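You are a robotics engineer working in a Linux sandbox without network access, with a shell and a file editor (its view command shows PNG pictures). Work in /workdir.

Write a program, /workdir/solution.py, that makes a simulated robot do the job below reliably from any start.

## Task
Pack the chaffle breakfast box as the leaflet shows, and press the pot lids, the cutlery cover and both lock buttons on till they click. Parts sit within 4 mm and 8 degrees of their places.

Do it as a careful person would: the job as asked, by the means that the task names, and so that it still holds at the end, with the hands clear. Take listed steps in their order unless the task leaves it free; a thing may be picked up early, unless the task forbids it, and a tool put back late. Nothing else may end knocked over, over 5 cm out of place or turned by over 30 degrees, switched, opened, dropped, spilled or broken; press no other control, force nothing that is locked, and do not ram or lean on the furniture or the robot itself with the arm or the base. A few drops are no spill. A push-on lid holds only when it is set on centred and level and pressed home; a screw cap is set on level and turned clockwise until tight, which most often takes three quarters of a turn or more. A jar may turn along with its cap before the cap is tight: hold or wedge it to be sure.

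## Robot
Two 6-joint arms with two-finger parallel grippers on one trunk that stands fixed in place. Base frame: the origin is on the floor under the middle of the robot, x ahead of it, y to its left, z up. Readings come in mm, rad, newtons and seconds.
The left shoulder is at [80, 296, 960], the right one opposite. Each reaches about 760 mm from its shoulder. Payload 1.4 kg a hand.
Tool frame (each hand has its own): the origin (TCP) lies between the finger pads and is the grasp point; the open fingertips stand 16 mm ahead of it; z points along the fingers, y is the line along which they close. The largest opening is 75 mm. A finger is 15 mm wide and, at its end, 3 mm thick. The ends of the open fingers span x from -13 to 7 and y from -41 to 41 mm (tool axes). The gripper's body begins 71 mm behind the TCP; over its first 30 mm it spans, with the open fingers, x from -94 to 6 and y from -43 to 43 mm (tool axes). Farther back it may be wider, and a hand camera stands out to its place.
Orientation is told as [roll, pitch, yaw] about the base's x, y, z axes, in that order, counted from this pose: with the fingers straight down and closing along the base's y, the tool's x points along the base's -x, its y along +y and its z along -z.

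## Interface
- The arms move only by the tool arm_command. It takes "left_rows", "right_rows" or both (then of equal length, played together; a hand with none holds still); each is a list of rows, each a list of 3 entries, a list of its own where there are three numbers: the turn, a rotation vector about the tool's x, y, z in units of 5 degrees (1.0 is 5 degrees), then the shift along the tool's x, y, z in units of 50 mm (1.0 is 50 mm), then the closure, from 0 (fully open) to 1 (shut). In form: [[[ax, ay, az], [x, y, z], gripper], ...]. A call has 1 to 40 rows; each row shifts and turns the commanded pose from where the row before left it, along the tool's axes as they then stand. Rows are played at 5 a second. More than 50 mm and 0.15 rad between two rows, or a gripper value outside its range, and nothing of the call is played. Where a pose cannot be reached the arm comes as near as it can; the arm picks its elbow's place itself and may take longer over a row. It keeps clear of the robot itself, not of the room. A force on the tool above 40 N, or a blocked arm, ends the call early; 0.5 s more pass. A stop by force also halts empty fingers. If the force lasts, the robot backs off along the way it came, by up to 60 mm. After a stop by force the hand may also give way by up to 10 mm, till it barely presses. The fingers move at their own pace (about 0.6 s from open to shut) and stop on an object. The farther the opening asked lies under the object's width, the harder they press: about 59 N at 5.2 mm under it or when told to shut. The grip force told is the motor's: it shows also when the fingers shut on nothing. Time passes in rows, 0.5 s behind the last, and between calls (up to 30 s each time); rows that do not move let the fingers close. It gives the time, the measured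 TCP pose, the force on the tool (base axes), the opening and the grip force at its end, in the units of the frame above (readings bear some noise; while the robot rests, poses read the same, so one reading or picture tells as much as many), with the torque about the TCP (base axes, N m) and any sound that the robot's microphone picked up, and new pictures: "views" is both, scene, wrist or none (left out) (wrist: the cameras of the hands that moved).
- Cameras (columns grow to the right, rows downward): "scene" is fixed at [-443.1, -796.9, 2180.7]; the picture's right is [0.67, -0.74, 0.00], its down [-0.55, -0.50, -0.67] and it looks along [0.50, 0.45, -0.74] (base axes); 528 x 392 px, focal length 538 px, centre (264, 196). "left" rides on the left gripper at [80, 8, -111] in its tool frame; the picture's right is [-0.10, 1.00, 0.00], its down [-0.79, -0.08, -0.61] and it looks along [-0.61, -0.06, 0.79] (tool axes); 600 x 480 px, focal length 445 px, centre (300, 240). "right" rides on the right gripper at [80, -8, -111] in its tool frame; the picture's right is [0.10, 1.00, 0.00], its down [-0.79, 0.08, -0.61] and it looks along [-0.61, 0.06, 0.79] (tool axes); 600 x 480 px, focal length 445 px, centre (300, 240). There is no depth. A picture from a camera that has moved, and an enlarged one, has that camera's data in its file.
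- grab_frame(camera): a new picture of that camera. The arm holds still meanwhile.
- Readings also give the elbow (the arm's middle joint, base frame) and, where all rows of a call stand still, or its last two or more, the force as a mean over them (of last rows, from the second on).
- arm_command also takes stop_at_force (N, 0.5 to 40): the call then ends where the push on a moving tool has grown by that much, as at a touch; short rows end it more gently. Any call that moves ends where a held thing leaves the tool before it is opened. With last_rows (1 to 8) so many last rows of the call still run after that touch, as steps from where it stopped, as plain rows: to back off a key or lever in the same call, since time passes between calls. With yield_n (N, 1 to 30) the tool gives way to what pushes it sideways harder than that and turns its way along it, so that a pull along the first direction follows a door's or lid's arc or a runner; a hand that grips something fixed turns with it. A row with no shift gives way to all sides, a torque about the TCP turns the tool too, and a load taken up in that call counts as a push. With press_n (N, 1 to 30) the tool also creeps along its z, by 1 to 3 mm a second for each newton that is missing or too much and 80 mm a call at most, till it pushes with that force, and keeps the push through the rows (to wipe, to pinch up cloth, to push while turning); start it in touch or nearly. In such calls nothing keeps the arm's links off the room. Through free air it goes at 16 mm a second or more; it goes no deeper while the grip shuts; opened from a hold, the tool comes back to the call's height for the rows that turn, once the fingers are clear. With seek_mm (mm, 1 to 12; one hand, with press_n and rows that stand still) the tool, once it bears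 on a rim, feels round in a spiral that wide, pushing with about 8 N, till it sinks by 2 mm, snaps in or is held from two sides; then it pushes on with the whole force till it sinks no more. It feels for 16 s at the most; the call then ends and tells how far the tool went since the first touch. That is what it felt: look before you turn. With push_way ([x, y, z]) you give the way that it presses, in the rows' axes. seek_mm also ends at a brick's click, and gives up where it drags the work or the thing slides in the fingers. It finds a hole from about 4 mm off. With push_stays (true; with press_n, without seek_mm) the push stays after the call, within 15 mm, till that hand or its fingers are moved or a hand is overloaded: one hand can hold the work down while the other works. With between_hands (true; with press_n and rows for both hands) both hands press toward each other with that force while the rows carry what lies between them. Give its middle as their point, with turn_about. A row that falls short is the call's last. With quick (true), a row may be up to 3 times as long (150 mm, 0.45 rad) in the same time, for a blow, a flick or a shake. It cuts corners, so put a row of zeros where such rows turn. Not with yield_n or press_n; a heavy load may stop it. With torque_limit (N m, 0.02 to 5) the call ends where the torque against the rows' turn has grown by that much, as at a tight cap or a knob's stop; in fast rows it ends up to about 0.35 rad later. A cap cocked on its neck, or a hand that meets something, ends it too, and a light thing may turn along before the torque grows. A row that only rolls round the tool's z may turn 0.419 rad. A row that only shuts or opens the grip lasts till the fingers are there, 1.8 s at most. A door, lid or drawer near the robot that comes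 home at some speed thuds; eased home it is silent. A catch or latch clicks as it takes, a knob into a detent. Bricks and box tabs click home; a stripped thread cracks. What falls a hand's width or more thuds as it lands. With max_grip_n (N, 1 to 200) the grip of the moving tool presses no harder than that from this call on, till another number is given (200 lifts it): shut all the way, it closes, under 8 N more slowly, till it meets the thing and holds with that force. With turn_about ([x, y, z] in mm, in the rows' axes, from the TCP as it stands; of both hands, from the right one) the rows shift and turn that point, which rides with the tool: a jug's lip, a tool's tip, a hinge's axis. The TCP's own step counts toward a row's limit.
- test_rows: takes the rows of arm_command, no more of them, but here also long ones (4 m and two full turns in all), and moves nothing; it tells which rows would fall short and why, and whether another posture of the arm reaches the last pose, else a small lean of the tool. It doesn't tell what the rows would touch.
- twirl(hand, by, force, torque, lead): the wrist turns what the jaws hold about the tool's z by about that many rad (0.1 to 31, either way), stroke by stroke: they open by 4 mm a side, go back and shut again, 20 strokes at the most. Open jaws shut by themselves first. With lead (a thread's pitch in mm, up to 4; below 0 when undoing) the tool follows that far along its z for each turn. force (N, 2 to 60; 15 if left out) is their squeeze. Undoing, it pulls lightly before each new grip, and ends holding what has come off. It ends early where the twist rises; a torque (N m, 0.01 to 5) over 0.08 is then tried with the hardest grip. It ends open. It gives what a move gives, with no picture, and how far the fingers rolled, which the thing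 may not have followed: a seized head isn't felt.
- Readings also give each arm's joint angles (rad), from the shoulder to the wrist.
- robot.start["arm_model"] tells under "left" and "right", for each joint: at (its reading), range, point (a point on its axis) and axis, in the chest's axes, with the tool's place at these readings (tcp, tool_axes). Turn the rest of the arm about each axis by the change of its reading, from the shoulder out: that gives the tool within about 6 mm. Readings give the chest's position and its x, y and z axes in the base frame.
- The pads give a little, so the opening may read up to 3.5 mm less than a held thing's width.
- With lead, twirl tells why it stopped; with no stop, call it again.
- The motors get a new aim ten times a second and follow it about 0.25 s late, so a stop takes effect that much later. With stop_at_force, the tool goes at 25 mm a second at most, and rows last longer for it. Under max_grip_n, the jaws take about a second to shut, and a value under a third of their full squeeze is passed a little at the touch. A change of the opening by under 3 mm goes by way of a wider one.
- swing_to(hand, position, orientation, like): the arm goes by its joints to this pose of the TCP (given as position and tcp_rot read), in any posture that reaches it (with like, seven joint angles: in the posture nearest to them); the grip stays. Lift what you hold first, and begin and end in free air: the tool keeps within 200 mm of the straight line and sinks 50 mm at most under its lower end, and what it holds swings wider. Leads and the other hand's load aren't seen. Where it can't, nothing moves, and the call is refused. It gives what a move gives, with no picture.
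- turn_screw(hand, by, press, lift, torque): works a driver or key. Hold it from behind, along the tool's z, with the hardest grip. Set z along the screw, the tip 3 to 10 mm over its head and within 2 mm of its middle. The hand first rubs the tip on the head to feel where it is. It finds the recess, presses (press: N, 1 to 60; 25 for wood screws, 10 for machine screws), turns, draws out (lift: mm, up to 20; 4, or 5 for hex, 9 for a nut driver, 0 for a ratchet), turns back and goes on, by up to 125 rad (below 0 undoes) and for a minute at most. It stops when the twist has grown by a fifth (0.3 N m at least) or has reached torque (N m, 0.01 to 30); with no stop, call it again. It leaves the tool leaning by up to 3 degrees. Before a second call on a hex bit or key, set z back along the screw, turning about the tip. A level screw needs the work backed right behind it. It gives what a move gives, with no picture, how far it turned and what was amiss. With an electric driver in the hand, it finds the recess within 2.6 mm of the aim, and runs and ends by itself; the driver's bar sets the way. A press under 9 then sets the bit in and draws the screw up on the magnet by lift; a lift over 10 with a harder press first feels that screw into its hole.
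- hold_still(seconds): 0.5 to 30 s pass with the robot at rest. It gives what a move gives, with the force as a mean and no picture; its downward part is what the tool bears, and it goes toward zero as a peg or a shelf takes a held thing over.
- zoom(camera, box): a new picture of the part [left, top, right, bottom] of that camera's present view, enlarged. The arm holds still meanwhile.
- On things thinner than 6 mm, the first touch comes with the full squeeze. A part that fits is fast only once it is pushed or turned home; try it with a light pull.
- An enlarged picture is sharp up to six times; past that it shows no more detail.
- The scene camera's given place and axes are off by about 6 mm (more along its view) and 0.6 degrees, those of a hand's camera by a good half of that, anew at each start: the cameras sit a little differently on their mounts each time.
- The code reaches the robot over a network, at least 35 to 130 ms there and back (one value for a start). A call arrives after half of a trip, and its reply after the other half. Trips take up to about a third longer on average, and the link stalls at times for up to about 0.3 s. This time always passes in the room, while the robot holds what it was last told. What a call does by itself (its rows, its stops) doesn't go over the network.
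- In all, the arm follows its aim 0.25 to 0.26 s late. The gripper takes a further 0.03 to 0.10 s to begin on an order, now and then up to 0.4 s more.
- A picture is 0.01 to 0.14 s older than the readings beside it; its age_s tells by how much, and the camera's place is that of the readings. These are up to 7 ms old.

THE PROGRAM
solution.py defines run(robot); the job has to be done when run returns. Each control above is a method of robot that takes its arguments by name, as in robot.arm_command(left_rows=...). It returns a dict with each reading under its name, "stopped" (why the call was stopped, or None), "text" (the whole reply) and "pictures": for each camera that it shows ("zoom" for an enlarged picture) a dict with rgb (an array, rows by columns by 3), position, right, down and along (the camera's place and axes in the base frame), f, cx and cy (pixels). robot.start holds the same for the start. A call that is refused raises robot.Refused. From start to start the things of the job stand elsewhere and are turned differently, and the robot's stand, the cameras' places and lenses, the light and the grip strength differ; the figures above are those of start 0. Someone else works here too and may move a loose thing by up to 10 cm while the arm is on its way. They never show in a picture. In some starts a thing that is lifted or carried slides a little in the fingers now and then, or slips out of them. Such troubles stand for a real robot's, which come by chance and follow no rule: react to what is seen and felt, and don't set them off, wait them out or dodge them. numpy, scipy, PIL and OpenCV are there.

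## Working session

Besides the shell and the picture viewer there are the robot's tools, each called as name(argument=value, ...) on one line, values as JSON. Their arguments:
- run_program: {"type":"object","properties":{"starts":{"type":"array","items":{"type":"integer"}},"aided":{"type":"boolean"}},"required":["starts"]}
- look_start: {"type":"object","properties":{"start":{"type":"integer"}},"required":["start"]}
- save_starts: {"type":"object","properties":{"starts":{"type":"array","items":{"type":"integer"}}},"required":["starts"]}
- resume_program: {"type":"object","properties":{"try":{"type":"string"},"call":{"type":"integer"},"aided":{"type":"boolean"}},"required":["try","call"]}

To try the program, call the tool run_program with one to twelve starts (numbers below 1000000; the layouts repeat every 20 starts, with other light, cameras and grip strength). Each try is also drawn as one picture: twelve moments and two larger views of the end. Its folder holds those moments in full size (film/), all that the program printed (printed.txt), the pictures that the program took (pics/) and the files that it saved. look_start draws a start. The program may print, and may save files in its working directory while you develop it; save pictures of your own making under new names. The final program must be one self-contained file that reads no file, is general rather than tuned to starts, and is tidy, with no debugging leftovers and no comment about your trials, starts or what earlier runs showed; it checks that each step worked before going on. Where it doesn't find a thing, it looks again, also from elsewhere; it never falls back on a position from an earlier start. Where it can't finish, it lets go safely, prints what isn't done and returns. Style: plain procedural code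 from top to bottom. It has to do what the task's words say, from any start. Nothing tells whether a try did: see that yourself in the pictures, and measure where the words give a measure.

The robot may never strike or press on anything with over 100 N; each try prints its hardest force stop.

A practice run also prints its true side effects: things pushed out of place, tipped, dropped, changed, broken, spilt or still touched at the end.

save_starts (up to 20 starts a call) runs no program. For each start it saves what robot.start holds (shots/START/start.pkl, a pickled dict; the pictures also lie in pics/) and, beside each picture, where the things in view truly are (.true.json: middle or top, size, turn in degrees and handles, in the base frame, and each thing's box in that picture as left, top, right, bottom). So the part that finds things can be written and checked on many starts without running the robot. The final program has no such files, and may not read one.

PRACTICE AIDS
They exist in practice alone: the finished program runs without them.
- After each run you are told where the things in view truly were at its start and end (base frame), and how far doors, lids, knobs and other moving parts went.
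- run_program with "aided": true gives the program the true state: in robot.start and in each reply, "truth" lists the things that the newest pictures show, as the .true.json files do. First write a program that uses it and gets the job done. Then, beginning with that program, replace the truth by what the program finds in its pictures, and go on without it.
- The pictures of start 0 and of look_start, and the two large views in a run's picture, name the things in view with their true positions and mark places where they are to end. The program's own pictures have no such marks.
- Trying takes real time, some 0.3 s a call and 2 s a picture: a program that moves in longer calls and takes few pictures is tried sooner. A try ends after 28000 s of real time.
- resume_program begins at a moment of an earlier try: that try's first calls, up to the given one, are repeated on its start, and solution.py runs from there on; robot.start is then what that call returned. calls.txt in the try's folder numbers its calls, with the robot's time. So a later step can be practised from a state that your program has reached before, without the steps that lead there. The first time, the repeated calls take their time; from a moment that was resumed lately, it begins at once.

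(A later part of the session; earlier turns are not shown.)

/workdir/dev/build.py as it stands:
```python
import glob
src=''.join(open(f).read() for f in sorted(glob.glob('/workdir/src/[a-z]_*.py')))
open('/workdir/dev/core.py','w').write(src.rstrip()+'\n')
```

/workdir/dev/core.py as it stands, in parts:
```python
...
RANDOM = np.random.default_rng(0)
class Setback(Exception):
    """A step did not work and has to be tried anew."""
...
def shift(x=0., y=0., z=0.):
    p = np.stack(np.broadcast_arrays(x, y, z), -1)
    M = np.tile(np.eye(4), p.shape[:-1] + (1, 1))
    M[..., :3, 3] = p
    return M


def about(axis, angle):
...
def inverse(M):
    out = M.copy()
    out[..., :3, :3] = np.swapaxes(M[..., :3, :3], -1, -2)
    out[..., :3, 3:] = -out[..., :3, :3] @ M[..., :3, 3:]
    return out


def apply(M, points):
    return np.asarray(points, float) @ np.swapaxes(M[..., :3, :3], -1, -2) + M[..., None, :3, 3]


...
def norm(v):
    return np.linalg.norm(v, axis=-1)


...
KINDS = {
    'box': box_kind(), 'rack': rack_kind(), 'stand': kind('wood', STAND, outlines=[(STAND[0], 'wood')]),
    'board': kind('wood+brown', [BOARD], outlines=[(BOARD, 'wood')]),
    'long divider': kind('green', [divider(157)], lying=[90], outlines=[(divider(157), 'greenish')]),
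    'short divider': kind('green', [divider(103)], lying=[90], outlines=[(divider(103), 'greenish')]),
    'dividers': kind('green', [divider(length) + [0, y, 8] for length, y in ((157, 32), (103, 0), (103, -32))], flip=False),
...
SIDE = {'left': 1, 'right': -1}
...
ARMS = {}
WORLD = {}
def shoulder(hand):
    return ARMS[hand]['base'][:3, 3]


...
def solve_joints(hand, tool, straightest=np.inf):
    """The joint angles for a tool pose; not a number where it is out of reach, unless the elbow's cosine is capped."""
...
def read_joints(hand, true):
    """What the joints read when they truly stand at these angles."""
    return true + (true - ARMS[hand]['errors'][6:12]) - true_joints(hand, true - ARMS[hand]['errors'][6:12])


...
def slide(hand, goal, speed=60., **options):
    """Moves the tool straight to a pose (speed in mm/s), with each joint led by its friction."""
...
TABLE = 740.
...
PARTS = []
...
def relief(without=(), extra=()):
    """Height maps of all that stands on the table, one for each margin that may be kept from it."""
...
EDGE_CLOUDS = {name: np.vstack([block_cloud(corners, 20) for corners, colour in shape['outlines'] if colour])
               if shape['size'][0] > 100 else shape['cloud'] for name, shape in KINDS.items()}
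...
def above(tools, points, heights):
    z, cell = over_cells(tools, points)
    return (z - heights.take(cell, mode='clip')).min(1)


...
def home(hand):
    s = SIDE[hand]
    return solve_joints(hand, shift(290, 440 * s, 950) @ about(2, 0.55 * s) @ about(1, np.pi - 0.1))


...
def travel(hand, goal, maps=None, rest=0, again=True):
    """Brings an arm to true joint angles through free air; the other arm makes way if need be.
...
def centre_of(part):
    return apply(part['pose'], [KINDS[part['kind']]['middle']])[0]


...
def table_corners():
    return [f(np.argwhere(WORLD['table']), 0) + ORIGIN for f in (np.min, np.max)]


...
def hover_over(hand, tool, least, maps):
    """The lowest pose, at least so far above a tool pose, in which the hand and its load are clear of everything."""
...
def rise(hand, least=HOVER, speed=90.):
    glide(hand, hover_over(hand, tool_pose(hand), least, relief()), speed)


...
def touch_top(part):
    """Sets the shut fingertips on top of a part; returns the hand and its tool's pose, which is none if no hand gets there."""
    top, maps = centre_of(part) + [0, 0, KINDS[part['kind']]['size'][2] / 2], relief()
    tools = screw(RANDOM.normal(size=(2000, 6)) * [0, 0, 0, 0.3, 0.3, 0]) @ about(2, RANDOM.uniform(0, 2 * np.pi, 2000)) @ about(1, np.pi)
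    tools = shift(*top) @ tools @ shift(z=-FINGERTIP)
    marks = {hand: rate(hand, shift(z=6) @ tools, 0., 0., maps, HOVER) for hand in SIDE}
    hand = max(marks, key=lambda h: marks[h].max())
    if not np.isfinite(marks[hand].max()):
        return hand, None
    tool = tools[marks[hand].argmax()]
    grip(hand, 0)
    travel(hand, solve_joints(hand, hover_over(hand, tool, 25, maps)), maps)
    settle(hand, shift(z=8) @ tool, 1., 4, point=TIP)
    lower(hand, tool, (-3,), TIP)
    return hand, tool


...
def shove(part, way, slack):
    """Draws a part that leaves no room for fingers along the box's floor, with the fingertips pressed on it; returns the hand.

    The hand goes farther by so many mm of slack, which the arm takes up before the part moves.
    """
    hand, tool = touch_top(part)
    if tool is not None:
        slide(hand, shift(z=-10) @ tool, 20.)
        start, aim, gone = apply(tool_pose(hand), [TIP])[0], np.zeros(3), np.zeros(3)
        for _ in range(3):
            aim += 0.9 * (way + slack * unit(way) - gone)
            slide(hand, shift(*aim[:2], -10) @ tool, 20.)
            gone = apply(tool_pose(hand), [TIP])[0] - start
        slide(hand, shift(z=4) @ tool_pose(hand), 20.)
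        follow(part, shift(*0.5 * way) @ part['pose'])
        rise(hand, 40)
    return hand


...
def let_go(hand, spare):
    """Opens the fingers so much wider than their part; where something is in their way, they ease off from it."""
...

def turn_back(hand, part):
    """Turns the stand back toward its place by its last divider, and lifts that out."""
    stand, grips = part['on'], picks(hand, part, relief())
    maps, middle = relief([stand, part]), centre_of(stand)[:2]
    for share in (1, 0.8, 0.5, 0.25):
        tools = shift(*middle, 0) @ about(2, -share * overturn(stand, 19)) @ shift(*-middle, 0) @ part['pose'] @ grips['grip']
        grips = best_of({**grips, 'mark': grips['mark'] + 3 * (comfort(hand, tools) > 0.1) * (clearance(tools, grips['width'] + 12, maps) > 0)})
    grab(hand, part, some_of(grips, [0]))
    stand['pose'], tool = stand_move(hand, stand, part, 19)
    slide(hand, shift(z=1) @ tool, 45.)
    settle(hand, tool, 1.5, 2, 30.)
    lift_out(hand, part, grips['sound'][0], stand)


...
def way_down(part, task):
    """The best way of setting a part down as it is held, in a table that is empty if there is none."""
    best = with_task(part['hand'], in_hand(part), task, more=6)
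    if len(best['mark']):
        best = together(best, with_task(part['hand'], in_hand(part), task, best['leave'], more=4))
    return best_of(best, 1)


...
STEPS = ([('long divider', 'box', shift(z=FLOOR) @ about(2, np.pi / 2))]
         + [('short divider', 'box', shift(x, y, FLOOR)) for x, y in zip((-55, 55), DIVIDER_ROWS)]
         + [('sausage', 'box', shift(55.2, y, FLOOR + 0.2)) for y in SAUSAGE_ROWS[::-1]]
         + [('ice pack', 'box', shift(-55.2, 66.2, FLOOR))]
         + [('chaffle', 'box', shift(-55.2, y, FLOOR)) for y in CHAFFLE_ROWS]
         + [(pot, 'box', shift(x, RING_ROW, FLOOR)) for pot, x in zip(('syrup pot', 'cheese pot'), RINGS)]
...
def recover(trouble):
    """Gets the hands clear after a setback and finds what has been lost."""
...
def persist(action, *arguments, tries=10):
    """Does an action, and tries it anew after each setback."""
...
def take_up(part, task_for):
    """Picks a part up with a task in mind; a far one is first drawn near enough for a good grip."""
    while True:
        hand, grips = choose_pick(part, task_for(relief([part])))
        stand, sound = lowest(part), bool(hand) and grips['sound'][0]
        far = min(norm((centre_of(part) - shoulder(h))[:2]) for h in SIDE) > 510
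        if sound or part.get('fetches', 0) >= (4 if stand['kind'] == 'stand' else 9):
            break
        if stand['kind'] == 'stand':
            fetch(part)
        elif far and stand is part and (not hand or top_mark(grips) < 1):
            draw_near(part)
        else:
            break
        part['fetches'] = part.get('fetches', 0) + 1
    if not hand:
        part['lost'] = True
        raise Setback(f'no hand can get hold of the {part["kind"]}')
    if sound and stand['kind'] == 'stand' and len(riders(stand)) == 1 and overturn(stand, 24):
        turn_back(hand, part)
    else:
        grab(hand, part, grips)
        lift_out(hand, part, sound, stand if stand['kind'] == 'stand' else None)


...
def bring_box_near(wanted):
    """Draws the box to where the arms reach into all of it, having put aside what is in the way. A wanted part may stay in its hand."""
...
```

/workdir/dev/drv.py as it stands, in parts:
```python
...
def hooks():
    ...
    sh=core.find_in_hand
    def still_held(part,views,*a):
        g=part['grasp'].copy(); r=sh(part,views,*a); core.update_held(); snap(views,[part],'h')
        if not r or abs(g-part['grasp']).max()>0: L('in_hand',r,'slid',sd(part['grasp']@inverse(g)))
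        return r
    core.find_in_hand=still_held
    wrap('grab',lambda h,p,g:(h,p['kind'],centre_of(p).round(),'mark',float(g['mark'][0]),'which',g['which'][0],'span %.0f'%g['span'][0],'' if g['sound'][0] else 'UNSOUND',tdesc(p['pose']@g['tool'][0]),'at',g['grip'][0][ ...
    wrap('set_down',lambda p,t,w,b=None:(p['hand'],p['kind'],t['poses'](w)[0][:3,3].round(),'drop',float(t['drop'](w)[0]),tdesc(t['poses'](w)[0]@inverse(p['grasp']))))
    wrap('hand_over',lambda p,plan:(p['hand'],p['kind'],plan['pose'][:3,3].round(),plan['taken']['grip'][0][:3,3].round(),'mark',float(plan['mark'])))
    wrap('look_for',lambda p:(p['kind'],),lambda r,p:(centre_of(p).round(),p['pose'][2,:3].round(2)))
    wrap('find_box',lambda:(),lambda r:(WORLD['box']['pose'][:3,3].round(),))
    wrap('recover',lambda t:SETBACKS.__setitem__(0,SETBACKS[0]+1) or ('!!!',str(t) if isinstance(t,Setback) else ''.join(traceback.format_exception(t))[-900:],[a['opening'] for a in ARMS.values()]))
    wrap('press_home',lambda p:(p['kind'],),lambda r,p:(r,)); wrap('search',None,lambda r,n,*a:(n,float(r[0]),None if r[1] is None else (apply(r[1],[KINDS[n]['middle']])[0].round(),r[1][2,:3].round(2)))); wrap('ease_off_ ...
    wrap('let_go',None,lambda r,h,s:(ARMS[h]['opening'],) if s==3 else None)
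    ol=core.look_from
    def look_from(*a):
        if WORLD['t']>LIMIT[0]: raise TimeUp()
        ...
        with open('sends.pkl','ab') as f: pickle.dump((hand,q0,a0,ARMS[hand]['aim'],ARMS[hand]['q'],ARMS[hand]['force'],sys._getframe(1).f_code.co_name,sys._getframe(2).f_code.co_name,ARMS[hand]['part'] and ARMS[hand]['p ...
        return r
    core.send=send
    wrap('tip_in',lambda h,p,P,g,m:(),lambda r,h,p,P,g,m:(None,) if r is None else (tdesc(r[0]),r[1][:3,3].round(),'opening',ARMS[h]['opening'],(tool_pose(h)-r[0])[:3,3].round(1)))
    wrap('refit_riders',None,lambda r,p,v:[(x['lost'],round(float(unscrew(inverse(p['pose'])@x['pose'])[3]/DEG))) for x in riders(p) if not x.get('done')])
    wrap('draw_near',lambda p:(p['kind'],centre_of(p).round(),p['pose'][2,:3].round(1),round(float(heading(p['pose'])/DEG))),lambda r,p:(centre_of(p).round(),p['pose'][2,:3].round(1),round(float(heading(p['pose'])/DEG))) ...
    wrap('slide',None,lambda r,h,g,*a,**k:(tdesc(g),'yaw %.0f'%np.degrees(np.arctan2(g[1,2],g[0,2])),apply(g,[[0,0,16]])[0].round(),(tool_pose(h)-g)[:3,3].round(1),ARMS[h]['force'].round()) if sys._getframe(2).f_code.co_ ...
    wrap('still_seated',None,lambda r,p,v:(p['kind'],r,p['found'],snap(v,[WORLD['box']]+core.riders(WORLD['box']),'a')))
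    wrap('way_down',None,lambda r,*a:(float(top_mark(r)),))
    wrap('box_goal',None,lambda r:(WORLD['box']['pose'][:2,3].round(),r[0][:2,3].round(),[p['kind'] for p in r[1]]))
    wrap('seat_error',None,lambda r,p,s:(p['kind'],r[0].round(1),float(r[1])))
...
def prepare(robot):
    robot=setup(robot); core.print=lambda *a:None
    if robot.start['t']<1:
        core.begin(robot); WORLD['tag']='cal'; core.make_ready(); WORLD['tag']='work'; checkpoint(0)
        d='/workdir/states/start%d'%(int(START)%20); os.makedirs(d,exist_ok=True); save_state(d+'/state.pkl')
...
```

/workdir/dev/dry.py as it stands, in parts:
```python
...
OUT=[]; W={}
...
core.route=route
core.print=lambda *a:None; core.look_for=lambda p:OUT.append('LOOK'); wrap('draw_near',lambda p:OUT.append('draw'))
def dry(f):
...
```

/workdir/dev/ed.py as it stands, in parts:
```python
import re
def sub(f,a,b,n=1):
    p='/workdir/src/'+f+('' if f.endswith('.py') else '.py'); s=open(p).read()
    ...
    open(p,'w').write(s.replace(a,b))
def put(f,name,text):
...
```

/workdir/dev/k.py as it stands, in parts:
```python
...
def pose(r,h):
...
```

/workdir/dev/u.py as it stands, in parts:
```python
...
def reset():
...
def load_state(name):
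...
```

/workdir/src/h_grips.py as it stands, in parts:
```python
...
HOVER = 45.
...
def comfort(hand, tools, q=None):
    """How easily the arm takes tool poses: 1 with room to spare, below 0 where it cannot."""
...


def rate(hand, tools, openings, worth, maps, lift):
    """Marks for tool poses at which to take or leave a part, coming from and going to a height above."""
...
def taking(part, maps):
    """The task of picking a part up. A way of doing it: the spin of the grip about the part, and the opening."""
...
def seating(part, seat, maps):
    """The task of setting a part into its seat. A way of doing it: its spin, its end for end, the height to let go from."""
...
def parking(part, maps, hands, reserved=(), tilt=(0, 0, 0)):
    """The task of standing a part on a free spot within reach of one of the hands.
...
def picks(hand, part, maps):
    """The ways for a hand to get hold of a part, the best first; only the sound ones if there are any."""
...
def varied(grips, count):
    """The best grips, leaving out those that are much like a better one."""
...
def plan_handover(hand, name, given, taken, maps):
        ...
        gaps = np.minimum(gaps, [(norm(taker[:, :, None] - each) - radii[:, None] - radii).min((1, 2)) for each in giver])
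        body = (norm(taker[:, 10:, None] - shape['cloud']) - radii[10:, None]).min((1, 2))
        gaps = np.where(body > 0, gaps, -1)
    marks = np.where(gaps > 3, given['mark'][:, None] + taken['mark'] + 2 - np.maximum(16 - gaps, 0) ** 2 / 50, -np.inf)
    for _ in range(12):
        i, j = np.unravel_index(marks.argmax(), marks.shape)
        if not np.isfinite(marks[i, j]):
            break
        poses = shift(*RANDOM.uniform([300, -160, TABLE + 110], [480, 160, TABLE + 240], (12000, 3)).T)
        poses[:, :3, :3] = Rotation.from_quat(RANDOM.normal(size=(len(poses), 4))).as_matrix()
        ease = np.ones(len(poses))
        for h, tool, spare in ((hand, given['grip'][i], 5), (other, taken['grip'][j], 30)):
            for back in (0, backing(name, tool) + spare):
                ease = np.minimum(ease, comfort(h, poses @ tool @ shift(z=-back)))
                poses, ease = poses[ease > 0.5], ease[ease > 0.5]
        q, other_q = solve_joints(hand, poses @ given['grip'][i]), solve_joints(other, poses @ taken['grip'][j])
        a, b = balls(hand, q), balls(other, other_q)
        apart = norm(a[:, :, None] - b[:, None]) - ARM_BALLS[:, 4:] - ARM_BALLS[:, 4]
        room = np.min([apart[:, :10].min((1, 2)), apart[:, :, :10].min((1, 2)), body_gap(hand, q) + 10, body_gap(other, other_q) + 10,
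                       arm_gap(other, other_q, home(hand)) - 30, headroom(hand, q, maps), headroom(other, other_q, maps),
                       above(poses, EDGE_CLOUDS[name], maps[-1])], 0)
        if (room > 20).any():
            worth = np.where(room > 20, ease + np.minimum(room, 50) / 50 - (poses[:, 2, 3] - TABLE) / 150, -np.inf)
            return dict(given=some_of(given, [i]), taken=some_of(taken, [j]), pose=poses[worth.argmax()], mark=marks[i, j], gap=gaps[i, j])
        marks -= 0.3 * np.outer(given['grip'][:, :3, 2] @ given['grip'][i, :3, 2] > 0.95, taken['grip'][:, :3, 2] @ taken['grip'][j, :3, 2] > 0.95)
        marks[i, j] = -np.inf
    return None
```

```bash
cd /workdir; python3 - <<'EOF'
import sys; sys.path.insert(0,'dev')
from ed import *
sub('j_handling',"[0, 0, KINDS[part['kind']]['size'][2] / 2], relief()","[0, 0, KINDS[part['kind']]['size'][abs(part['pose'][2, :3]).argmax()] / 2], relief()")
sub('j_handling',"Draws a part that leaves no room for fingers along the box's floor, with","Draws a part that leaves no room for fingers a short way, with")
sub('j_handling','''def turn_back(hand, part):''','''def make_room(part):
    """Shoves a part that is hemmed in on the table to the nearest spot where fingers fit round it."""
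    hand, maps = min(SIDE, key=lambda h: norm(centre_of(part) - shoulder(h))), relief([part])
    grips, lanes = varied(picks(hand, part, relief(PARTS)), 20), np.where(WORLD['table'], maps[0], 2 * TABLE)
    ways = RANDOM.normal(size=(800, 3)) * [40, 40, 0]
    for share in (0.25, 0.5, 0.75, 1):
        ways = ways[above(shift(*(share * ways + [0, 0, 3]).T) @ part['pose'], EDGE_CLOUDS[part['kind']], lanes) > 0]
    if len(grips['mark']) and len(ways):
        tools, openings = taking(part, maps)['tools'](grips, grips['take'][:1])
        marks = rate(hand, shift(*ways.T) @ tools, openings + 12, -norm(ways) / 60, maps, HOVER).max(0)
        if np.isfinite(marks.max()):
            part['lost'] = True
            shove(part, ways[marks.argmax()], 4)
            raise Setback(f'the {part["kind"]} had to be shoved clear')


def turn_back(hand, part):''')
sub('k_job','''    if not hand:
        part['lost'] = True
''','''    if not hand:
        if part.pop('hemmed', False) and stand is part:
            make_room(part)
        part['lost'] = part['hemmed'] = True
''')
EOF
python3 dev/build.py; cd dev; cat > flat.py <<'EOF'
import dry
from dry import *
for L,dx in ((13,12),(13,45),(3,12),(10,14)):
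  for kind in ('short divider','long divider'):
    reset(); load_state('/workdir/states/start%d/state.pkl'%L); W['t']=0
    for h,a in ARMS.items(): a.update(q=read_joints(h,home(h)),sag=np.zeros(6),opening=75.); a['aim']=a['q'].copy()
    st=[s for s in PARTS if s['kind']=='stand'][0]; st['place']=st['pose']
    for p in PARTS:
        if 'divider' in p['kind']: p['on']=st
    core.bring_box_near('x'); OUT.clear(); box=WORLD['box']['pose']
    p=[p for p in PARTS if p['kind']==kind][0]
    s=-np.sign(box[0,1])*(1 if dx<40 else -1)
    p.update(on=None,pose=box@shift(10,s*(83+dx+27),1.5)@about(0,np.pi/2)@shift(z=-27))
    print(L,kind,centre_of(p),table_corners()[0],KINDS[kind]['size'])
    seat=box@STEPS[0 if 'long' in kind else 2][2]
    try: core.persist(core.deliver,p,lambda maps:core.seating(p,seat,maps),WORLD['box'],tries=5)
    except Setback as e: print('FAILED',e)
    print(' '.join(OUT))
EOF
sed -i "s/^core.print=lambda \*a:None;/wrap('shove',lambda p,w,s:OUT.append('shove%s'%w.round())); core.print=lambda *a:None;/" dry.py; python3 flat.py
```

```text
13 short divider [301.43 -87.2  741.84] [ 260. -616.] [103.   3.  54.]
FAILED no hand can get hold of the short divider
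!!no hand can get hold of the short divider!! LOOK !!no hand can get hold of the short divider!! LOOK !!no hand can get hold of the short divider!! LOOK !!no hand can get hold of the short divider!! LOOK
13 long divider [301.43 -87.2  741.84] [ 260. -616.] [157.   3.  54.]
FAILED no hand can get hold of the long divider
!!no hand can get hold of the long divider!! LOOK !!no hand can get hold of the long divider!! LOOK shove[14. 66.  0.] !!the long divider had to be shoved clear!! LOOK !!no hand can get hold of the long divider!! LOOK
13 short divider [ 577.61 -108.51  741.73] [ 260. -616.] [103.   3.  54.]
FAILED no hand can get hold of the short divider
draw LOOK !!no hand can get hold of the short divider!! LOOK !!no hand can get hold of the short divider!! LOOK shove[ 31. -62.   0.] !!the short divider had to be shoved clear!! LOOK draw LOOK !!no hand can get hold of the short divider!! LOOK
13 long divider [ 577.61 -108.51  741.73] [ 260. -616.] [157.   3.  54.]
gRl9w1 HO37 seatl23
3 short divider [288.07 -77.19 741.93] [ 292. -564.] [103.   3.  54.]
FAILED no hand can get hold of the short divider
!!no hand can get hold of the short divider!! LOOK !!no hand can get hold of the short divider!! LOOK !!no hand can get hold of the short divider!! LOOK !!no hand can get hold of the short divider!! LOOK
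3 long divider [288.07 -77.18 741.93] [ 292. -564.] [157.   3.  54.]
FAILED no hand can get hold of the long divider
!!no hand can get hold of the long divider!! LOOK !!no hand can get hold of the long divider!! LOOK !!no hand can get hold of the long divider!! LOOK !!no hand can get hold of the long divider!! LOOK
10 short divider [285.53 -75.01 741.82] [ 296. -612.] [103.   3.  54.]
FAILED no hand can get hold of the short divider
!!no hand can get hold of the short divider!! LOOK !!no hand can get hold of the short divider!! LOOK !!no hand can get hold of the short divider!! LOOK !!no hand can get hold of the short divider!! LOOK
10 long divider [285.53 -75.01 741.82] [ 296. -612.] [157.   3.  54.]
FAILED no hand can get hold of the long divider
!!no hand can get hold of the long divider!! LOOK !!no hand can get hold of the long divider!! LOOK !!no hand can get hold of the long divider!! LOOK !!no hand can get hold of the long divider!! LOOK
```

```bash
cd /workdir; python3 - <<'EOF'
import sys; sys.path.insert(0,'dev')
from ed import *
sub('h_grips',"RANDOM.uniform([300, -160, TABLE + 110], [480, 160, TABLE + 240], (12000, 3))","RANDOM.uniform([300, -160, TABLE + 110], [500, 160, TABLE + 240], (12000, 3))")
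sub('h_grips',"""            worth = np.where(room > 20, ease + np.minimum(room, 50) / 50 - (poses[:, 2, 3] - TABLE) / 150, -np.inf)
""","""            inland = np.minimum(apply(poses, [shape['middle']])[:, 0, 0] - table_corners()[0][0], 120)
            worth = np.where(room > 20, ease + np.minimum(room, 50) / 50 - (poses[:, 2, 3] - TABLE) / 150 + inland / 120, -np.inf)
""")
EOF
python3 dev/build.py; cat >> dev/drv.py <<'EOF'

def drop(robot,k,tilt):
    """lets a divider fall over on the table and has the step done from there"""
    try:
        prepare(robot); LIMIT[0]=900
        name=STEPS[k][0]; core.persist(core.bring_box_near,name); box=WORLD['box']
        p=min([p for p in PARTS if p['kind']==name],key=lambda p:norm(centre_of(p)[:2]))
        core.persist(core.take_up,p,lambda maps:core.parking(p,maps,list(SIDE)))
        h=p['hand']; task=core.parking(p,core.relief(),list(SIDE)); way=core.way_down(p,task); pose=task['poses'](way['leave'])[0]
        tools=np.array([shift(z=22)@pose@about(0,s*tilt)@inverse(p['grasp']) for s in (1,-1,.6,-.6)]); tool=tools[(core.comfort(h,tools)>0.1).argmax()]
        core.travel(h,solve_joints(h,core.hover_over(h,tool,30,core.relief()))); core.slide(h,tool); L('##### DROP',name,pose[:3,3].round())
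        core.let_go(h,40); core.rise(h,60); p['lost']=True; LIMIT[0]=WORLD['t']+300
        core.recover(Setback('dropped')); L('##### STEP',k,name)
        core.persist(core.do_step,*STEPS[k],tries=7); print('recovered',name,SETBACKS[0])
    except TimeUp: print('time up')
    except Exception as e: L(traceback.format_exc()[-1500:]); print('FAILED',e)
EOF
sed -i "s/plan\['taken'\]\['grip'\]\[0\]\[:3,3\].round(),'mark',float(plan\['mark'\]))/plan['taken']['grip'][0][:3,3].round(),'mark',float(plan['mark']),'gap',float(plan.get('gap',-1)))/" dev/drv.py
sed -i "s/^    wrap('way_down',None/    wrap('grip',None,lambda r,h,o,*a:(h,float(o),ARMS[h]['opening']) if sys._getframe(2).f_code.co_name=='hand_over' else None)\n    wrap('way_down',None/" dev/drv.py
cat > solution.py <<'EOF'
import sys; sys.path.insert(0,'/workdir/dev'); import drv
def run(robot): drv.drop(robot, {241:0,249:0,252:0}.get(int(drv.START),1), 0.6)
EOF
```

```text
(no output)
```

run_program(starts=[241,242,249,251,252,255])

```text
start 241: the program ran to its end; ended at 456 s after 350 calls; force stops 0; side effects: none; picture: runs/042_start241/film.png
truly, at the start (base frame, mm): breakfast box middle [579.0, 3.0, 778.0], turned -91.0 degrees; long divider middle [660.0, 260.0, 775.0], turned -90.0 degrees; short divider middle [628.0, 260.0, 775.0], turned -90.0 degrees; short divider middle [596.0, 260.0, 775.0], turned -90.0 degrees; ice pack middle [743.0, 340.0, 766.0], turned -177.0 degrees; chaffle half middle [758.0, 228.0, 763.0], turned 85.0 degrees; chaffle half middle [547.0, 210.0, 763.0], turned 82.0 degrees; chaffle half middle [472.0, 480.0, 768.0], turned 29.0 degrees; chaffle half middle [328.0, 200.0, 763.0], turned -65.0 degrees; sausage link middle [332.0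, 74.0, 750.0], turned -87.0 degrees; sausage link middle [604.0, 529.0, 750.0], turned -179.0 degrees; syrup pot middle [387.0, 93.0, 759.0], turned -135.0 degrees; cream cheese pot middle [340.0, -95.0, 759.0], turned -96.0 degrees; breakfast box lid middle [591.0, -303.0, 748.0], turned -90.0 degrees; travel fork middle [384.0, -381.0, 744.0], turned -89.0 degrees; travel spoon middle [339.0, -430.0, 744.0], turned 87.0 degrees
truly, at the end (base frame, mm): breakfast box middle [448.0, 16.0, 778.0], turned -90.0 degrees; long divider middle [548.0, 382.0, 741.0], turned -18.0 degrees; short divider middle [603.0, 258.0, 775.0], turned -62.0 degrees; short divider middle [572.0, 242.0, 775.0], turned -63.0 degrees; ice pack middle [743.0, 340.0, 766.0], turned -177.0 degrees; chaffle half middle [758.0, 228.0, 763.0], turned 85.0 degrees; chaffle half middle [543.0, 207.0, 763.0], turned 86.0 degrees; chaffle half middle [472.0, 480.0, 768.0], turned 29.0 degrees; sausage link middle [332.0, 74.0, 750.0], turned -87.0 degrees; sausage link middle [604.0, 529.0, 750.0], turned -179.0 degrees; syrup pot middle [522.0, 340.0, 759.0], turned -93.0 degrees; cream cheese pot middle [379.0, -212.0, 759.0], turned -125.0 degrees; breakfast box lid middle [591.0, -303.0, 748.0], turned -90.0 degrees; travel fork middle [384.0, -381.0, 744.0], turned -89.0 degrees; travel spoon middle [339.0, -430.0, 744.0], turned 87.0 degrees; pot lid middle [509.0, 453.0, 745.0], turned -108.0 degrees
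FAILED no hand can get hold of the long divider

start 242: the program ran to its end; ended at 405 s after 275 calls; force stops 0; side effects: none; picture: runs/042_start242/film.png
truly, at the start (base frame, mm): breakfast box middle [563.0, -110.0, 778.0], turned -90.0 degrees; long divider middle [745.0, 158.0, 775.0], turned -79.0 degrees; short divider middle [713.0, 152.0, 775.0], turned -79.0 degrees; short divider middle [682.0, 146.0, 775.0], turned -79.0 degrees; ice pack middle [675.0, 291.0, 766.0], turned 119.0 degrees; chaffle half middle [401.0, 253.0, 769.0], turned -141.0 degrees; chaffle half middle [328.0, 308.0, 763.0], turned 79.0 degrees; chaffle half middle [332.0, 146.0, 763.0], turned 100.0 degrees; chaffle half middle [753.0, 307.0, 763.0], turned 61.0 degrees; sausage link middle [485.0, 367.0, 759.0], turned 43.0 degrees; sausage link middle [506.0, 239.0, 750.0], turned 178.0 degrees; syrup pot middle [431.0, 16.0, 759.0], turned -121.0 degrees; cream cheese pot middle [387.0, -48.0, 759.0], turned -85.0 degrees; breakfast box lid middle [598.0, -400.0, 748.0], turned -90.0 degrees; travel fork middle [370.0, -448.0, 744.0], turned -118.0 degrees; travel spoon middle [383.0, -189.0, 744.0], turned 9.0 degrees
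truly, at the end (base frame, mm): breakfast box middle [410.0, -70.0, 778.0], turned -90.0 degrees; long divider middle [715.0, 164.0, 775.0], turned -58.0 degrees; short divider middle [458.0, -15.0, 771.0], turned -90.0 degrees; short divider middle [526.0, 335.0, 747.0], turned 65.0 degrees; chaffle half middle [401.0, 253.0, 769.0], turned -141.0 degrees; chaffle half middle [328.0, 308.0, 763.0], turned 79.0 degrees; chaffle half middle [332.0, 146.0, 763.0], turned 100.0 degrees; chaffle half middle [753.0, 307.0, 763.0], turned 61.0 degrees; sausage link middle [506.0, 239.0, 750.0], turned 178.0 degrees; syrup pot middle [346.0, -260.0, 759.0], turned -152.0 degrees; cream cheese pot middle [385.0, -559.0, 759.0], turned -161.0 degrees; breakfast box lid middle [598.0, -400.0, 748.0], turned -90.0 degrees; travel fork middle [370.0, -448.0, 744.0], turned -118.0 degrees; travel spoon middle [588.0, 338.0, 744.0], turned 58.0 degrees; pot lid middle [347.0, -380.0, 745.0], turned -70.0 degrees; pot lid middle [383.0, -322.0, 745.0], turned 173.0 degrees
recovered short divider 1

start 249: the program ran to its end; ended at 351 s after 252 calls; force stops 0; side effects: none; picture: runs/042_start249/film.png
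truly, at the start (base frame, mm): breakfast box middle [521.0, -342.0, 778.0], turned -89.0 degrees; long divider middle [659.0, -118.0, 775.0], turned -113.0 degrees; short divider middle [630.0, -106.0, 775.0], turned -113.0 degrees; short divider middle [600.0, -93.0, 775.0], turned -113.0 degrees; ice pack middle [564.0, 21.0, 766.0], turned -165.0 degrees; chaffle half middle [289.0, -203.0, 763.0], turned 109.0 degrees; chaffle half middle [523.0, -131.0, 763.0], turned 106.0 degrees; chaffle half middle [665.0, 96.0, 763.0], turned 49.0 degrees; chaffle half middle [445.0, 144.0, 763.0], turned 156.0 degrees; sausage link middle [359.0, 81.0, 759.0], turned 80.0 degrees; sausage link middle [473.0, 12.0, 750.0], turned 114.0 degrees; syrup pot middle [360.0, -381.0, 759.0], turned -24.0 degrees; cream cheese pot middle [282.0, 26.0, 759.0], turned -179.0 degrees; breakfast box lid middle [545.0, -680.0, 748.0], turned -92.0 degrees; travel fork middle [349.0, -684.0, 744.0], turned -88.0 degrees; travel spoon middle [303.0, -700.0, 744.0], turned -90.0 degrees
truly, at the end (base frame, mm): breakfast box middle [493.0, -342.0, 778.0], turned -90.0 degrees; long divider middle [494.0, -343.0, 771.0], turned 0.0 degrees; short divider middle [624.0, -103.0, 775.0], turned -113.0 degrees; short divider middle [594.0, -91.0, 775.0], turned -113.0 degrees; chaffle half middle [289.0, -203.0, 763.0], turned 109.0 degrees; chaffle half middle [523.0, -131.0, 763.0], turned 106.0 degrees; chaffle half middle [665.0, 96.0, 763.0], turned 49.0 degrees; sausage link middle [473.0, 12.0, 750.0], turned 114.0 degrees; syrup pot middle [364.0, -381.0, 759.0], turned -23.0 degrees; cream cheese pot middle [282.0, 26.0, 759.0], turned -179.0 degrees; breakfast box lid middle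 [545.0, -680.0, 748.0], turned -92.0 degrees; travel fork middle [349.0, -684.0, 744.0], turned -88.0 degrees; travel spoon middle [303.0, -700.0, 744.0], turned -90.0 degrees; pot lid middle [369.0, -250.0, 745.0], turned -53.0 degrees; pot lid middle [368.0, -490.0, 745.0], turned 109.0 degrees; cutlery cover middle [410.0, -680.0, 746.0], turned -90.0 degrees
recovered long divider 5

start 251: the program ran to its end; ended at 290 s after 201 calls; force stops 0; side effects: none; picture: runs/042_start251/film.png
truly, at the start (base frame, mm): breakfast box middle [539.0, 63.0, 778.0], turned -95.0 degrees; long divider middle [581.0, 308.0, 775.0], turned -90.0 degrees; short divider middle [549.0, 308.0, 775.0], turned -90.0 degrees; short divider middle [517.0, 308.0, 775.0], turned -90.0 degrees; ice pack middle [679.0, 436.0, 766.0], turned -39.0 degrees; chaffle half middle [527.0, 436.0, 763.0], turned -120.0 degrees; chaffle half middle [294.0, 404.0, 763.0], turned -56.0 degrees; chaffle half middle [429.0, 416.0, 772.0], turned -78.0 degrees; chaffle half middle [273.0, 134.0, 763.0], turned 72.0 degrees; sausage link middle [334.0, 484.0, 756.0], turned 177.0 degrees; sausage link middle [519.0, 532.0, 750.0], turned 1.0 degrees; syrup pot middle [282.0, 247.0, 759.0], turned -79.0 degrees; cream cheese pot middle [379.0, 174.0, 759.0], turned 62.0 degrees; breakfast box lid middle [549.0, -263.0, 748.0], turned -90.0 degrees; travel fork middle [362.0, -275.0, 744.0], turned -90.0 degrees; travel spoon middle [400.0, -38.0, 744.0], turned 96.0 degrees
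truly, at the end (base frame, mm): breakfast box middle [429.0, -5.0, 778.0], turned -94.0 degrees; long divider middle [581.0, 308.0, 775.0], turned -89.0 degrees; short divider middle [480.0, 46.0, 771.0], turned -94.0 degrees; ice pack middle [679.0, 436.0, 766.0], turned -39.0 degrees; chaffle half middle [527.0, 436.0, 763.0], turned -120.0 degrees; chaffle half middle [294.0, 404.0, 763.0], turned -56.0 degrees; chaffle half middle [273.0, 134.0, 763.0], turned 72.0 degrees; sausage link middle [519.0, 532.0, 750.0], turned 1.0 degrees; syrup pot middle [282.0, 247.0, 759.0], turned -79.0 degrees; cream cheese pot middle [379.0, 174.0, 759.0], turned 62.0 degrees; breakfast box lid middle [549.0, -263.0, 748.0], turned -90.0 degrees; travel fork middle [362.0, -275.0, 744.0], turned -90.0 degrees; travel spoon middle [447.0, -429.0, 744.0], turned 6.0 degrees; pot lid middle [334.0, -401.0, 745.0], turned -150.0 degrees; pot lid middle [302.0, -2.0, 745.0], turned -88.0 degrees; cutlery cover middle [417.0, -279.0, 746.0], turned -90.0 degrees
recovered short divider 1

start 252: the program ran to its end; ended at 655 s after 396 calls; force stops 0; side effects: none; picture: runs/042_start252/film.png
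truly, at the start (base frame, mm): breakfast box middle [557.0, 116.0, 778.0], turned -87.0 degrees; long divider middle [662.0, 366.0, 775.0], turned -92.0 degrees; short divider middle [630.0, 367.0, 775.0], turned -92.0 degrees; short divider middle [598.0, 368.0, 775.0], turned -92.0 degrees; ice pack middle [801.0, 348.0, 766.0], turned -72.0 degrees; chaffle half middle [356.0, 458.0, 763.0], turned -109.0 degrees; chaffle half middle [328.0, 347.0, 763.0], turned 100.0 degrees; chaffle half middle [427.0, 187.0, 763.0], turned 82.0 degrees; chaffle half middle [550.0, 588.0, 763.0], turned 60.0 degrees; sausage link middle [430.0, 463.0, 759.0], turned -78.0 degrees; sausage link middle [522.0, 473.0, 750.0], turned -141.0 degrees; syrup pot middle [361.0, 220.0, 759.0], turned 162.0 degrees; cream cheese pot middle [399.0, 49.0, 759.0], turned -102.0 degrees; breakfast box lid middle [597.0, -177.0, 748.0], turned -91.0 degrees; travel fork middle [391.0, -279.0, 744.0], turned -90.0 degrees; travel spoon middle [348.0, -251.0, 744.0], turned -85.0 degrees
truly, at the end (base frame, mm): breakfast box middle [455.0, 167.0, 778.0], turned -86.0 degrees; long divider middle [566.0, 169.0, 741.0], turned 94.0 degrees; short divider middle [600.0, 372.0, 775.0], turned -112.0 degrees; short divider middle [565.0, 386.0, 775.0], turned -112.0 degrees; ice pack middle [801.0, 348.0, 766.0], turned -72.0 degrees; chaffle half middle [356.0, 458.0, 763.0], turned -109.0 degrees; chaffle half middle [328.0, 347.0, 763.0], turned 100.0 degrees; chaffle half middle [330.0, 207.0, 763.0], turned 92.0 degrees; sausage link middle [430.0, 463.0, 759.0], turned -78.0 degrees; sausage link middle [522.0, 473.0, 750.0], turned -141.0 degrees; syrup pot middle [353.0, 576.0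, 759.0], turned -36.0 degrees; cream cheese pot middle [340.0, -3.0, 759.0], turned -163.0 degrees; breakfast box lid middle [597.0, -177.0, 748.0], turned -91.0 degrees; travel fork middle [391.0, -279.0, 744.0], turned -90.0 degrees; travel spoon middle [348.0, -251.0, 744.0], turned -85.0 degrees; pot lid middle [426.0, -121.0, 745.0], turned 174.0 degrees
time up

start 255: the program ran to its end; ended at 360 s after 246 calls; force stops 0; side effects: none; picture: runs/042_start255/film.png
truly, at the start (base frame, mm): breakfast box middle [537.0, -52.0, 778.0], turned -89.0 degrees; long divider middle [581.0, 205.0, 775.0], turned -105.0 degrees; short divider middle [550.0, 213.0, 775.0], turned -105.0 degrees; short divider middle [520.0, 222.0, 775.0], turned -105.0 degrees; ice pack middle [646.0, 393.0, 766.0], turned 0.0 degrees; chaffle half middle [532.0, 363.0, 763.0], turned -30.0 degrees; chaffle half middle [282.0, 148.0, 763.0], turned -59.0 degrees; chaffle half middle [654.0, 62.0, 763.0], turned -87.0 degrees; chaffle half middle [725.0, 204.0, 763.0], turned 148.0 degrees; sausage link middle [360.0, 445.0, 759.0], turned 88.0 degrees; sausage link middle [423.0, 368.0, 759.0], turned -6.0 degrees; syrup pot middle [313.0, -143.0, 759.0], turned 85.0 degrees; cream cheese pot middle [406.0, -23.0, 759.0], turned -33.0 degrees; breakfast box lid middle [548.0, -350.0, 748.0], turned -90.0 degrees; travel fork middle [339.0, -400.0, 744.0], turned -92.0 degrees; travel spoon middle [283.0, -378.0, 744.0], turned -97.0 degrees
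truly, at the end (base frame, mm): breakfast box middle [445.0, 6.0, 778.0], turned -89.0 degrees; long divider middle [576.0, 207.0, 775.0], turned -105.0 degrees; short divider middle [493.0, 59.0, 771.0], turned -89.0 degrees; short divider middle [430.0, 274.0, 741.0], turned -7.0 degrees; ice pack middle [646.0, 393.0, 766.0], turned 0.0 degrees; chaffle half middle [532.0, 363.0, 763.0], turned -30.0 degrees; chaffle half middle [282.0, 148.0, 763.0], turned -59.0 degrees; chaffle half middle [654.0, 62.0, 763.0], turned -87.0 degrees; chaffle half middle [725.0, 204.0, 763.0], turned 148.0 degrees; sausage link middle [360.0, 445.0, 759.0], turned 88.0 degrees; sausage link middle [423.0, 368.0, 759.0], turned -6.0 degrees; syrup pot middle [313.0, -143.0, 759.0], turned 85.0 degrees; cream cheese pot middle [298.0, 37.0, 759.0], turned -65.0 degrees; breakfast box lid middle [548.0, -350.0, 748.0], turned -90.0 degrees; travel fork middle [339.0, -400.0, 744.0], turned -92.0 degrees; travel spoon middle [283.0, -378.0, 744.0], turned -97.0 degrees
recovered short divider 3
```

```bash
cd /workdir; cp runs/041_start233/solution.py solution.py; for s in 249 241 252; do echo "== $s"; sed -n '/##### DROP/,$p' runs/042_start$s/log.txt | grep -v "way_down\|seat_error" | sed -E 's/ +/ /g' | cut -c1-190 | head -75; done
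```

```text
== 249
 167.3 c114 p41 ##### DROP long divider [ 320. -360. 740.]
 169.7 c116 p41 recover !!! dropped [74.9, 42.7]
 169.7 c116 p41 look_for long divider
 178.3 c124 p45 search -> long divider 0.93 (array([ 314., -355., 741.]), array([-0., 1., -0.]))
 178.3 c124 p45 look_for -> [ 314. -355. 741.] [-0. 1. -0.]
 178.3 c124 p45 ##### STEP 0 long divider
 178.3 c124 p45 recover !!! no hand can get hold of the long divider [74.9, 42.7]
 178.3 c124 p45 look_for long divider
 187.0 c132 p49 search -> long divider 0.93 (array([ 314., -355., 741.]), array([0., 1., 0.]))
 187.0 c132 p49 look_for -> [ 314. -355. 741.] [0. 1. 0.]
 187.0 c132 p49 shove [ -8.6 -13.6 0. ] 4
 194.7 c137 p49 lower -> [-3] left -1.43 F [-2. 0. 4.] xy [-0.1 0.3]
 203.2 c143 p49 recover !!! the long divider had to be shoved clear [74.9, 0.0]
 203.2 c143 p49 look_for long divider
 209.6 c151 p53 search -> long divider 0.94 (array([ 308., -373., 741.]), array([-0. , 1. , 0.01]))
 209.6 c151 p53 look_for -> [ 308. -373. 741.] [-0. 1. 0.01]
 209.6 c151 p53 recover !!! no hand can get hold of the long divider [74.9, 0.0]
 209.6 c151 p53 look_for long divider
 216.6 c159 p57 search -> long divider 0.92 (array([ 308., -373., 741.]), array([ 0., 1., -0.]))
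 216.6 c159 p57 look_for -> [ 308. -373. 741.] [ 0. 1. -0.]
 216.6 c159 p57 grab right long divider [ 308. -373. 741.] mark 3.41 which 1 span 58 UNSOUND lean0 roll0 at [27. 15. 27.] slant [-0. 14. -0.]
 220.9 c162 p58 observe long divider s1.00 d[-0.7 -0.4 -0. -0.1 -0. -0. ] warp [-0. -0. -0.9 -0. -0. -0. ] 
 224.2 c165 p58 lower -> [0.] left -1.18 F [ 0. -0. 1.] xy [-0.3 -0.3]
 226.9 c167 p58 grab -> opening 53.60
 231.2 c171 p59 in_hand True slid [ 8.2 0.5 3.3 -0.3 -14.8 0.4]
 231.2 c171 p59 hand_over right long divider [338. 54. 861.] [ 4. -0. 49.] mark 6.00 gap 21.28
 232.7 c172 p59 grip -> left 21.00 21.10
 243.1 c176 p61 observe long divider s0.94 d[ 0.2 -1. -0.3 -0.2 -0.3 0.7] warp [-0.1 0.1 -0.1 -0. -0. 0. ] 
 251.2 c184 p61 settle -> [-1.4 1. 0.5]
 252.2 c185 p61 grip -> left 0.00 2.00
 253.2 c186 p61 grip -> right 68.00 67.80
 260.8 c189 p61 hand_over left long divider [467. 34. 891.] [67. 0. 23.] mark 3.80 gap 27.71
 262.2 c190 p61 grip -> right 21.00 21.50
 268.9 c194 p63 observe long divider s0.82 d[-0.5 0.4 0.8 0.1 -0.4 0.3] warp [-0.3 0.1 -0.1 0. -0. -0. ] 
 275.8 c200 p63 grip -> right 0.00 2.10
 276.7 c201 p63 grip -> left 17.00 17.00
 281.9 c204 p63 hand_over right long divider [425. 77. 854.] [-4. 0. 49.] mark 5.99 gap 45.73
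 283.0 c205 p63 grip -> left 21.00 21.20
 291.2 c209 p65 observe long divider s0.96 d[ 0. 0.7 -0.6 -0.1 -0.3 -0.1] warp [-0.1 0.2 -0. 0. -0. 0. ] 
 299.0 c214 p65 grip -> left 0.00 2.10
 299.9 c215 p65 grip -> right 17.00 17.00
 305.0 c218 p65 hand_over left long divider [495. 128. 851.] [45. 0. 42.] mark 8.42 gap 11.19
 305.9 c219 p65 grip -> right 21.00 20.80
 313.7 c223 p67 observe long divider s0.92 d[ 3.2 -0.6 -0.5 -0.3 0. 0.4] warp [-0. -0.1 -0. 0. -0. -0. ] 
 320.8 c229 p67 grip -> right 0.00 2.10
 321.8 c230 p67 grip -> left 17.00 16.90
 328.2 c233 p67 recover !!! no grip serves for the long divider [16.9, 2.1]
 328.2 c233 p67 set_down right long divider [ 489. -344. 743.] drop 0.00 lean43 roll0
 338.5 c237 p69 observe box s0.71 d[ 0.4 0.4 -0. 0. -0. 0. ] long divider s0.87 d[-4. -0.9 -0.2 -0.1 1.3 0.1] warp [ 0. -0.3 -0.4 0. 0.1 0.1] 
 347.9 c247 p69 lower -> [56. 51. 37.4 23.8 10.1 -3.5] left -0.43 F [0. 0. 4.] xy [0.1 0. ]
 351.2 c252 p71 observe box s0.72 d[-0.1 0.2 -0. 0.1 0. -0.2] long divider s0.91 d[-0.9 -0.1 -0.7 -0.1 0.1 -0.2] warp [ 0.1 -0.3 -0.4 -0. 0.2 -0. ] 
== 241
 379.6 c276 p74 ##### DROP long divider [560. 380. 740.]
 381.9 c278 p74 recover !!! dropped [42.9, 29.5]
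 384.6 c279 p74 look_for long divider
 392.9 c289 p79 search -> long divider 0.86 (array([553., 380., 741.]), array([0., 1., 0.]))
 392.9 c289 p79 look_for -> [553. 380. 741.] [0. 1. 0.]
 392.9 c289 p79 ##### STEP 0 long divider
 392.9 c289 p79 recover !!! no hand can get hold of the long divider [42.9, 29.5]
 392.9 c289 p79 look_for long divider
 402.7 c299 p84 search -> long divider 0.83 (array([553., 380., 741.]), array([-0., 1., -0.]))
 402.7 c299 p84 look_for -> [553. 380. 741.] [-0. 1. -0.]
 402.7 c299 p84 recover !!! no hand can get hold of the long divider [42.9, 29.5]
 402.7 c299 p84 look_for long divider
 412.4 c309 p89 search -> long divider 0.85 (array([553., 380., 741.]), array([ 0., 1., -0.]))
 412.4 c309 p89 look_for -> [553. 380. 741.] [ 0. 1. -0.]
 412.4 c309 p89 recover !!! no hand can get hold of the long divider [42.9, 29.5]
 412.4 c309 p89 look_for long divider
 424.3 c319 p94 search -> long divider 0.82 (array([553., 380., 741.]), array([-0., 1., -0.]))
 424.3 c319 p94 look_for -> [553. 380. 741.] [-0. 1. -0.]
 424.3 c319 p94 recover !!! no hand can get hold of the long divider [42.9, 29.5]
 424.3 c319 p94 look_for long divider
 433.1 c329 p99 search -> long divider 0.84 (array([553., 380., 741.]), array([-0., 1., 0.]))
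 433.1 c329 p99 look_for -> [553. 380. 741.] [-0. 1. 0.]
 433.1 c329 p99 recover !!! no hand can get hold of the long divider [42.9, 29.5]
 435.5 c330 p99 look_for long divider
 443.9 c340 p104 search -> long divider 0.85 (array([553., 380., 741.]), array([-0., 1., -0.]))
 443.9 c340 p104 look_for -> [553. 380. 741.] [-0. 1. -0.]
 443.9 c340 p104 recover !!! no hand can get hold of the long divider [42.9, 29.5]
 443.9 c340 p104 look_for long divider
 455.5 c350 p109 search -> long divider 0.85 (array([553., 381., 741.]), array([0., 1., 0.]))
 455.5 c350 p109 look_for -> [553. 381. 741.] [0. 1. 0.]
 455.5 c350 p109 Traceback (most recent call last):
 File "/workdir/dev/drv.py", line 206, in drop
 core.persist(core.do_step,*STEPS[k],tries=7); print('recovered',name,SETBACKS[0])
 ~~~~~~~~~~~~^^^^^^^^^^^^^^^^^^^^^^^^^^^^^^^^
 File "/workdir/dev/core.py", line 2928, in persist
 raise trouble
 File "/workdir/dev/core.py", line 2925, in persist
 return action(*arguments)
 File "/workdir/dev/core.py", line 3155, in do_step
 pack(part, base, seat)
 ~~~~^^^^^^^^^^^^^^^^^^
 File "/workdir/dev/core.py", line 3087, in pack
 hand = deliver(part, lambda maps: seating(part, base['pose'] @ seat, maps), base)
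 File "/workdir/dev/core.py", line 2962, in deliver
 take_up(part, task_for)
 ~~~~~~~^^^^^^^^^^^^^^^^
 File "/workdir/dev/core.py", line 2950, in take_up
 raise Setback(f'no hand can get hold of the {part["kind"]}')
core.Setback: no hand can get hold of the long divider

== 252
 345.7 c231 p63 ##### DROP long divider [615. 180. 740.]
 348.3 c233 p63 recover !!! dropped [42.5, 48.5]
 348.3 c233 p63 look_for long divider
 358.9 c243 p68 search -> long divider 0.86 (array([597., 170., 741.]), array([ 0., 1., -0.]))
 358.9 c243 p68 look_for -> [597. 170. 741.] [ 0. 1. -0.]
 358.9 c243 p68 ##### STEP 0 long divider
 358.9 c243 p68 draw_near long divider [597. 170. 741.] [ 0. 1. -0.] 101
 368.8 c246 p69 observe long divider s0.98 d[-0.8 -0.3 1.6 -0. 0.2 0. ] warp [-0.1 -0.2 -0.7 -0.1 0. -0. ] 
 373.5 c250 p69 slide -> lean21 roll21 yaw 3 [640. 174. 725.] [ 6.2 -2.3 13.9] [-2. 1. 7.]
 375.9 c251 p69 slide -> lean21 roll21 yaw 3 [609. 168. 725.] [19.3 3.2 14.9] [ 9. -0. -0.]
 377.4 c252 p69 slide -> lean21 roll21 yaw 3 [617. 169. 751.] [ 0.5 1.9 -2.5] [ 2. 0. -1.]
 378.9 c253 p69 look_for long divider
 388.2 c263 p74 search -> long divider 0.84 (array([593., 169., 741.]), array([-0., 1., -0.]))
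 388.2 c263 p74 look_for -> [593. 169. 741.] [-0. 1. -0.]
 388.2 c263 p74 draw_near -> [593. 169. 741.] [-0. 1. -0.] 98
 388.2 c263 p74 draw_near long divider [593. 169. 741.] [-0. 1. -0.] 98
 397.2 c266 p75 observe long divider s0.99 d[-1.4 -0.1 0.7 0. 0.1 -0. ] warp [-0.1 -0. -0.4 -0. -0. 0. ] 
 401.9 c270 p75 slide -> lean22 roll20 yaw -6 [635. 163. 726.] [ 5.3 -0.5 14. ] [0. 0. 5.]
 404.6 c271 p75 slide -> lean22 roll20 yaw -6 [601. 165. 726.] [18.1 -1.3 14.3] [-4. 1. 2.]
 406.2 c272 p75 slide -> lean22 roll20 yaw -6 [609. 165. 752.] [ 0.6 0.6 -0.9] [ 3. -0. -3.]
 407.6 c273 p75 look_for long divider
 417.1 c283 p80 search -> long divider 0.48 (array([589., 173., 768.]), array([0.11, 0.67, 0.73]))
 433.8 c290 p83 search -> long divider 0.52 (array([592., 174., 761.]), array([-0.01, 0.77, 0.64]))
 433.8 c290 p83 look_for -> [592. 174. 761.] [-0.01 0.77 0.64]
 433.8 c290 p83 draw_near -> [592. 174. 761.] [-0. 0.8 0.6] -86
 433.8 c290 p83 draw_near long divider [592. 174. 761.] [-0. 0.8 0.6] -86
 442.3 c293 p84 observe long divider s0.85 d[ 1.6 -0.7 0.6 -0. 0.1 0.1] warp [-0.1 0.1 -0.1 -0. -0. 0. ] 
 445.8 c296 p84 slide -> lean25 roll16 yaw -30 [622. 253. 745.] [-0.2 -0.2 -0.5] [10. -1. -2.]
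 448.6 c297 p84 slide -> lean25 roll16 yaw -30 [590. 235. 745.] [ 0.6 2.1 -0.3] [ 3. 0. -1.]
 449.6 c298 p84 slide -> lean25 roll16 yaw -30 [597. 239. 749.] [ 1.1 -1.7 2.9] [-2. 0. 1.]
 451.0 c299 p84 look_for long divider
 470.0 c310 p89 search -> long divider 0.38 (array([556., 354., 809.]), array([0.71, 0.16, 0.69]))
 496.4 c317 p92 search -> long divider 0.16 (array([626., 411., 758.]), array([-0.39, -0.11, 0.92]))
 560.2 c350 p108 search -> long divider 0.54 (array([594., 168., 757.]), array([ 0.05, 0.75, -0.66]))
 586.5 c358 p111 search -> long divider 0.90 (array([588., 169., 741.]), array([0., 1., 0.]))
 586.5 c358 p111 look_for -> [588. 169. 741.] [0. 1. 0.]
 586.5 c358 p111 draw_near -> [588. 169. 741.] [0. 1. 0.] -86
 586.5 c358 p111 draw_near long divider [588. 169. 741.] [0. 1. 0.] -86
 598.5 c362 p112 observe long divider s1.00 d[ 0.8 -0.1 -0.3 0. -0.1 -0. ] warp [-0.1 -0.1 -0.4 -0. 0. -0. ] 
 603.4 c366 p112 slide -> lean17 roll16 yaw 4 [629. 174. 725.] [ 5.3 -1.8 15.1] [4. 0. 4.]
 606.2 c367 p112 slide -> lean17 roll16 yaw 4 [597. 169. 725.] [22.1 3.3 15.1] [ 9. -0. -1.]
 607.7 c368 p112 slide -> lean17 roll16 yaw 4 [605. 170. 751.] [2. 1.2 0.8] [10. -1. -2.]
 609.1 c369 p112 look_for long divider
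 618.4 c379 p117 search -> long divider 0.54 (array([590., 181., 762.]), array([0. , 0.77, 0.64]))
 635.3 c385 p120 search -> long divider 0.93 (array([588., 169., 741.]), array([ 0., 1., -0.]))
 635.3 c385 p120 look_for -> [588. 169. 741.] [ 0. 1. -0.]
 635.3 c385 p120 draw_near -> [588. 169. 741.] [ 0. 1. -0.] -86
 635.3 c385 p120 draw_near long divider [588. 169. 741.] [ 0. 1. -0.] -86
 642.9 c388 p121 observe long divider s0.99 d[-0.2 -0.3 0.1 -0. -0.1 -0. ] warp [-0.3 -0.1 -0.6 0. 0. -0. ] 
 648.7 c393 p121 slide -> lean27 roll1 yaw -6 [633. 164. 726.] [ 5.2 -0.8 15.1] [-8. 2. 4.]
 652.1 c394 p121 slide -> lean27 roll1 yaw -6 [590. 169. 726.] [22. -2.9 15.5] [0. 1. 0.]
 653.9 c395 p121 slide -> lean27 roll1 yaw -6 [598. 168. 752.] [ 0.8 -0.3 1.1] [-1. 1. -1.]
 655.3 c396 p121 look_for long divider
```

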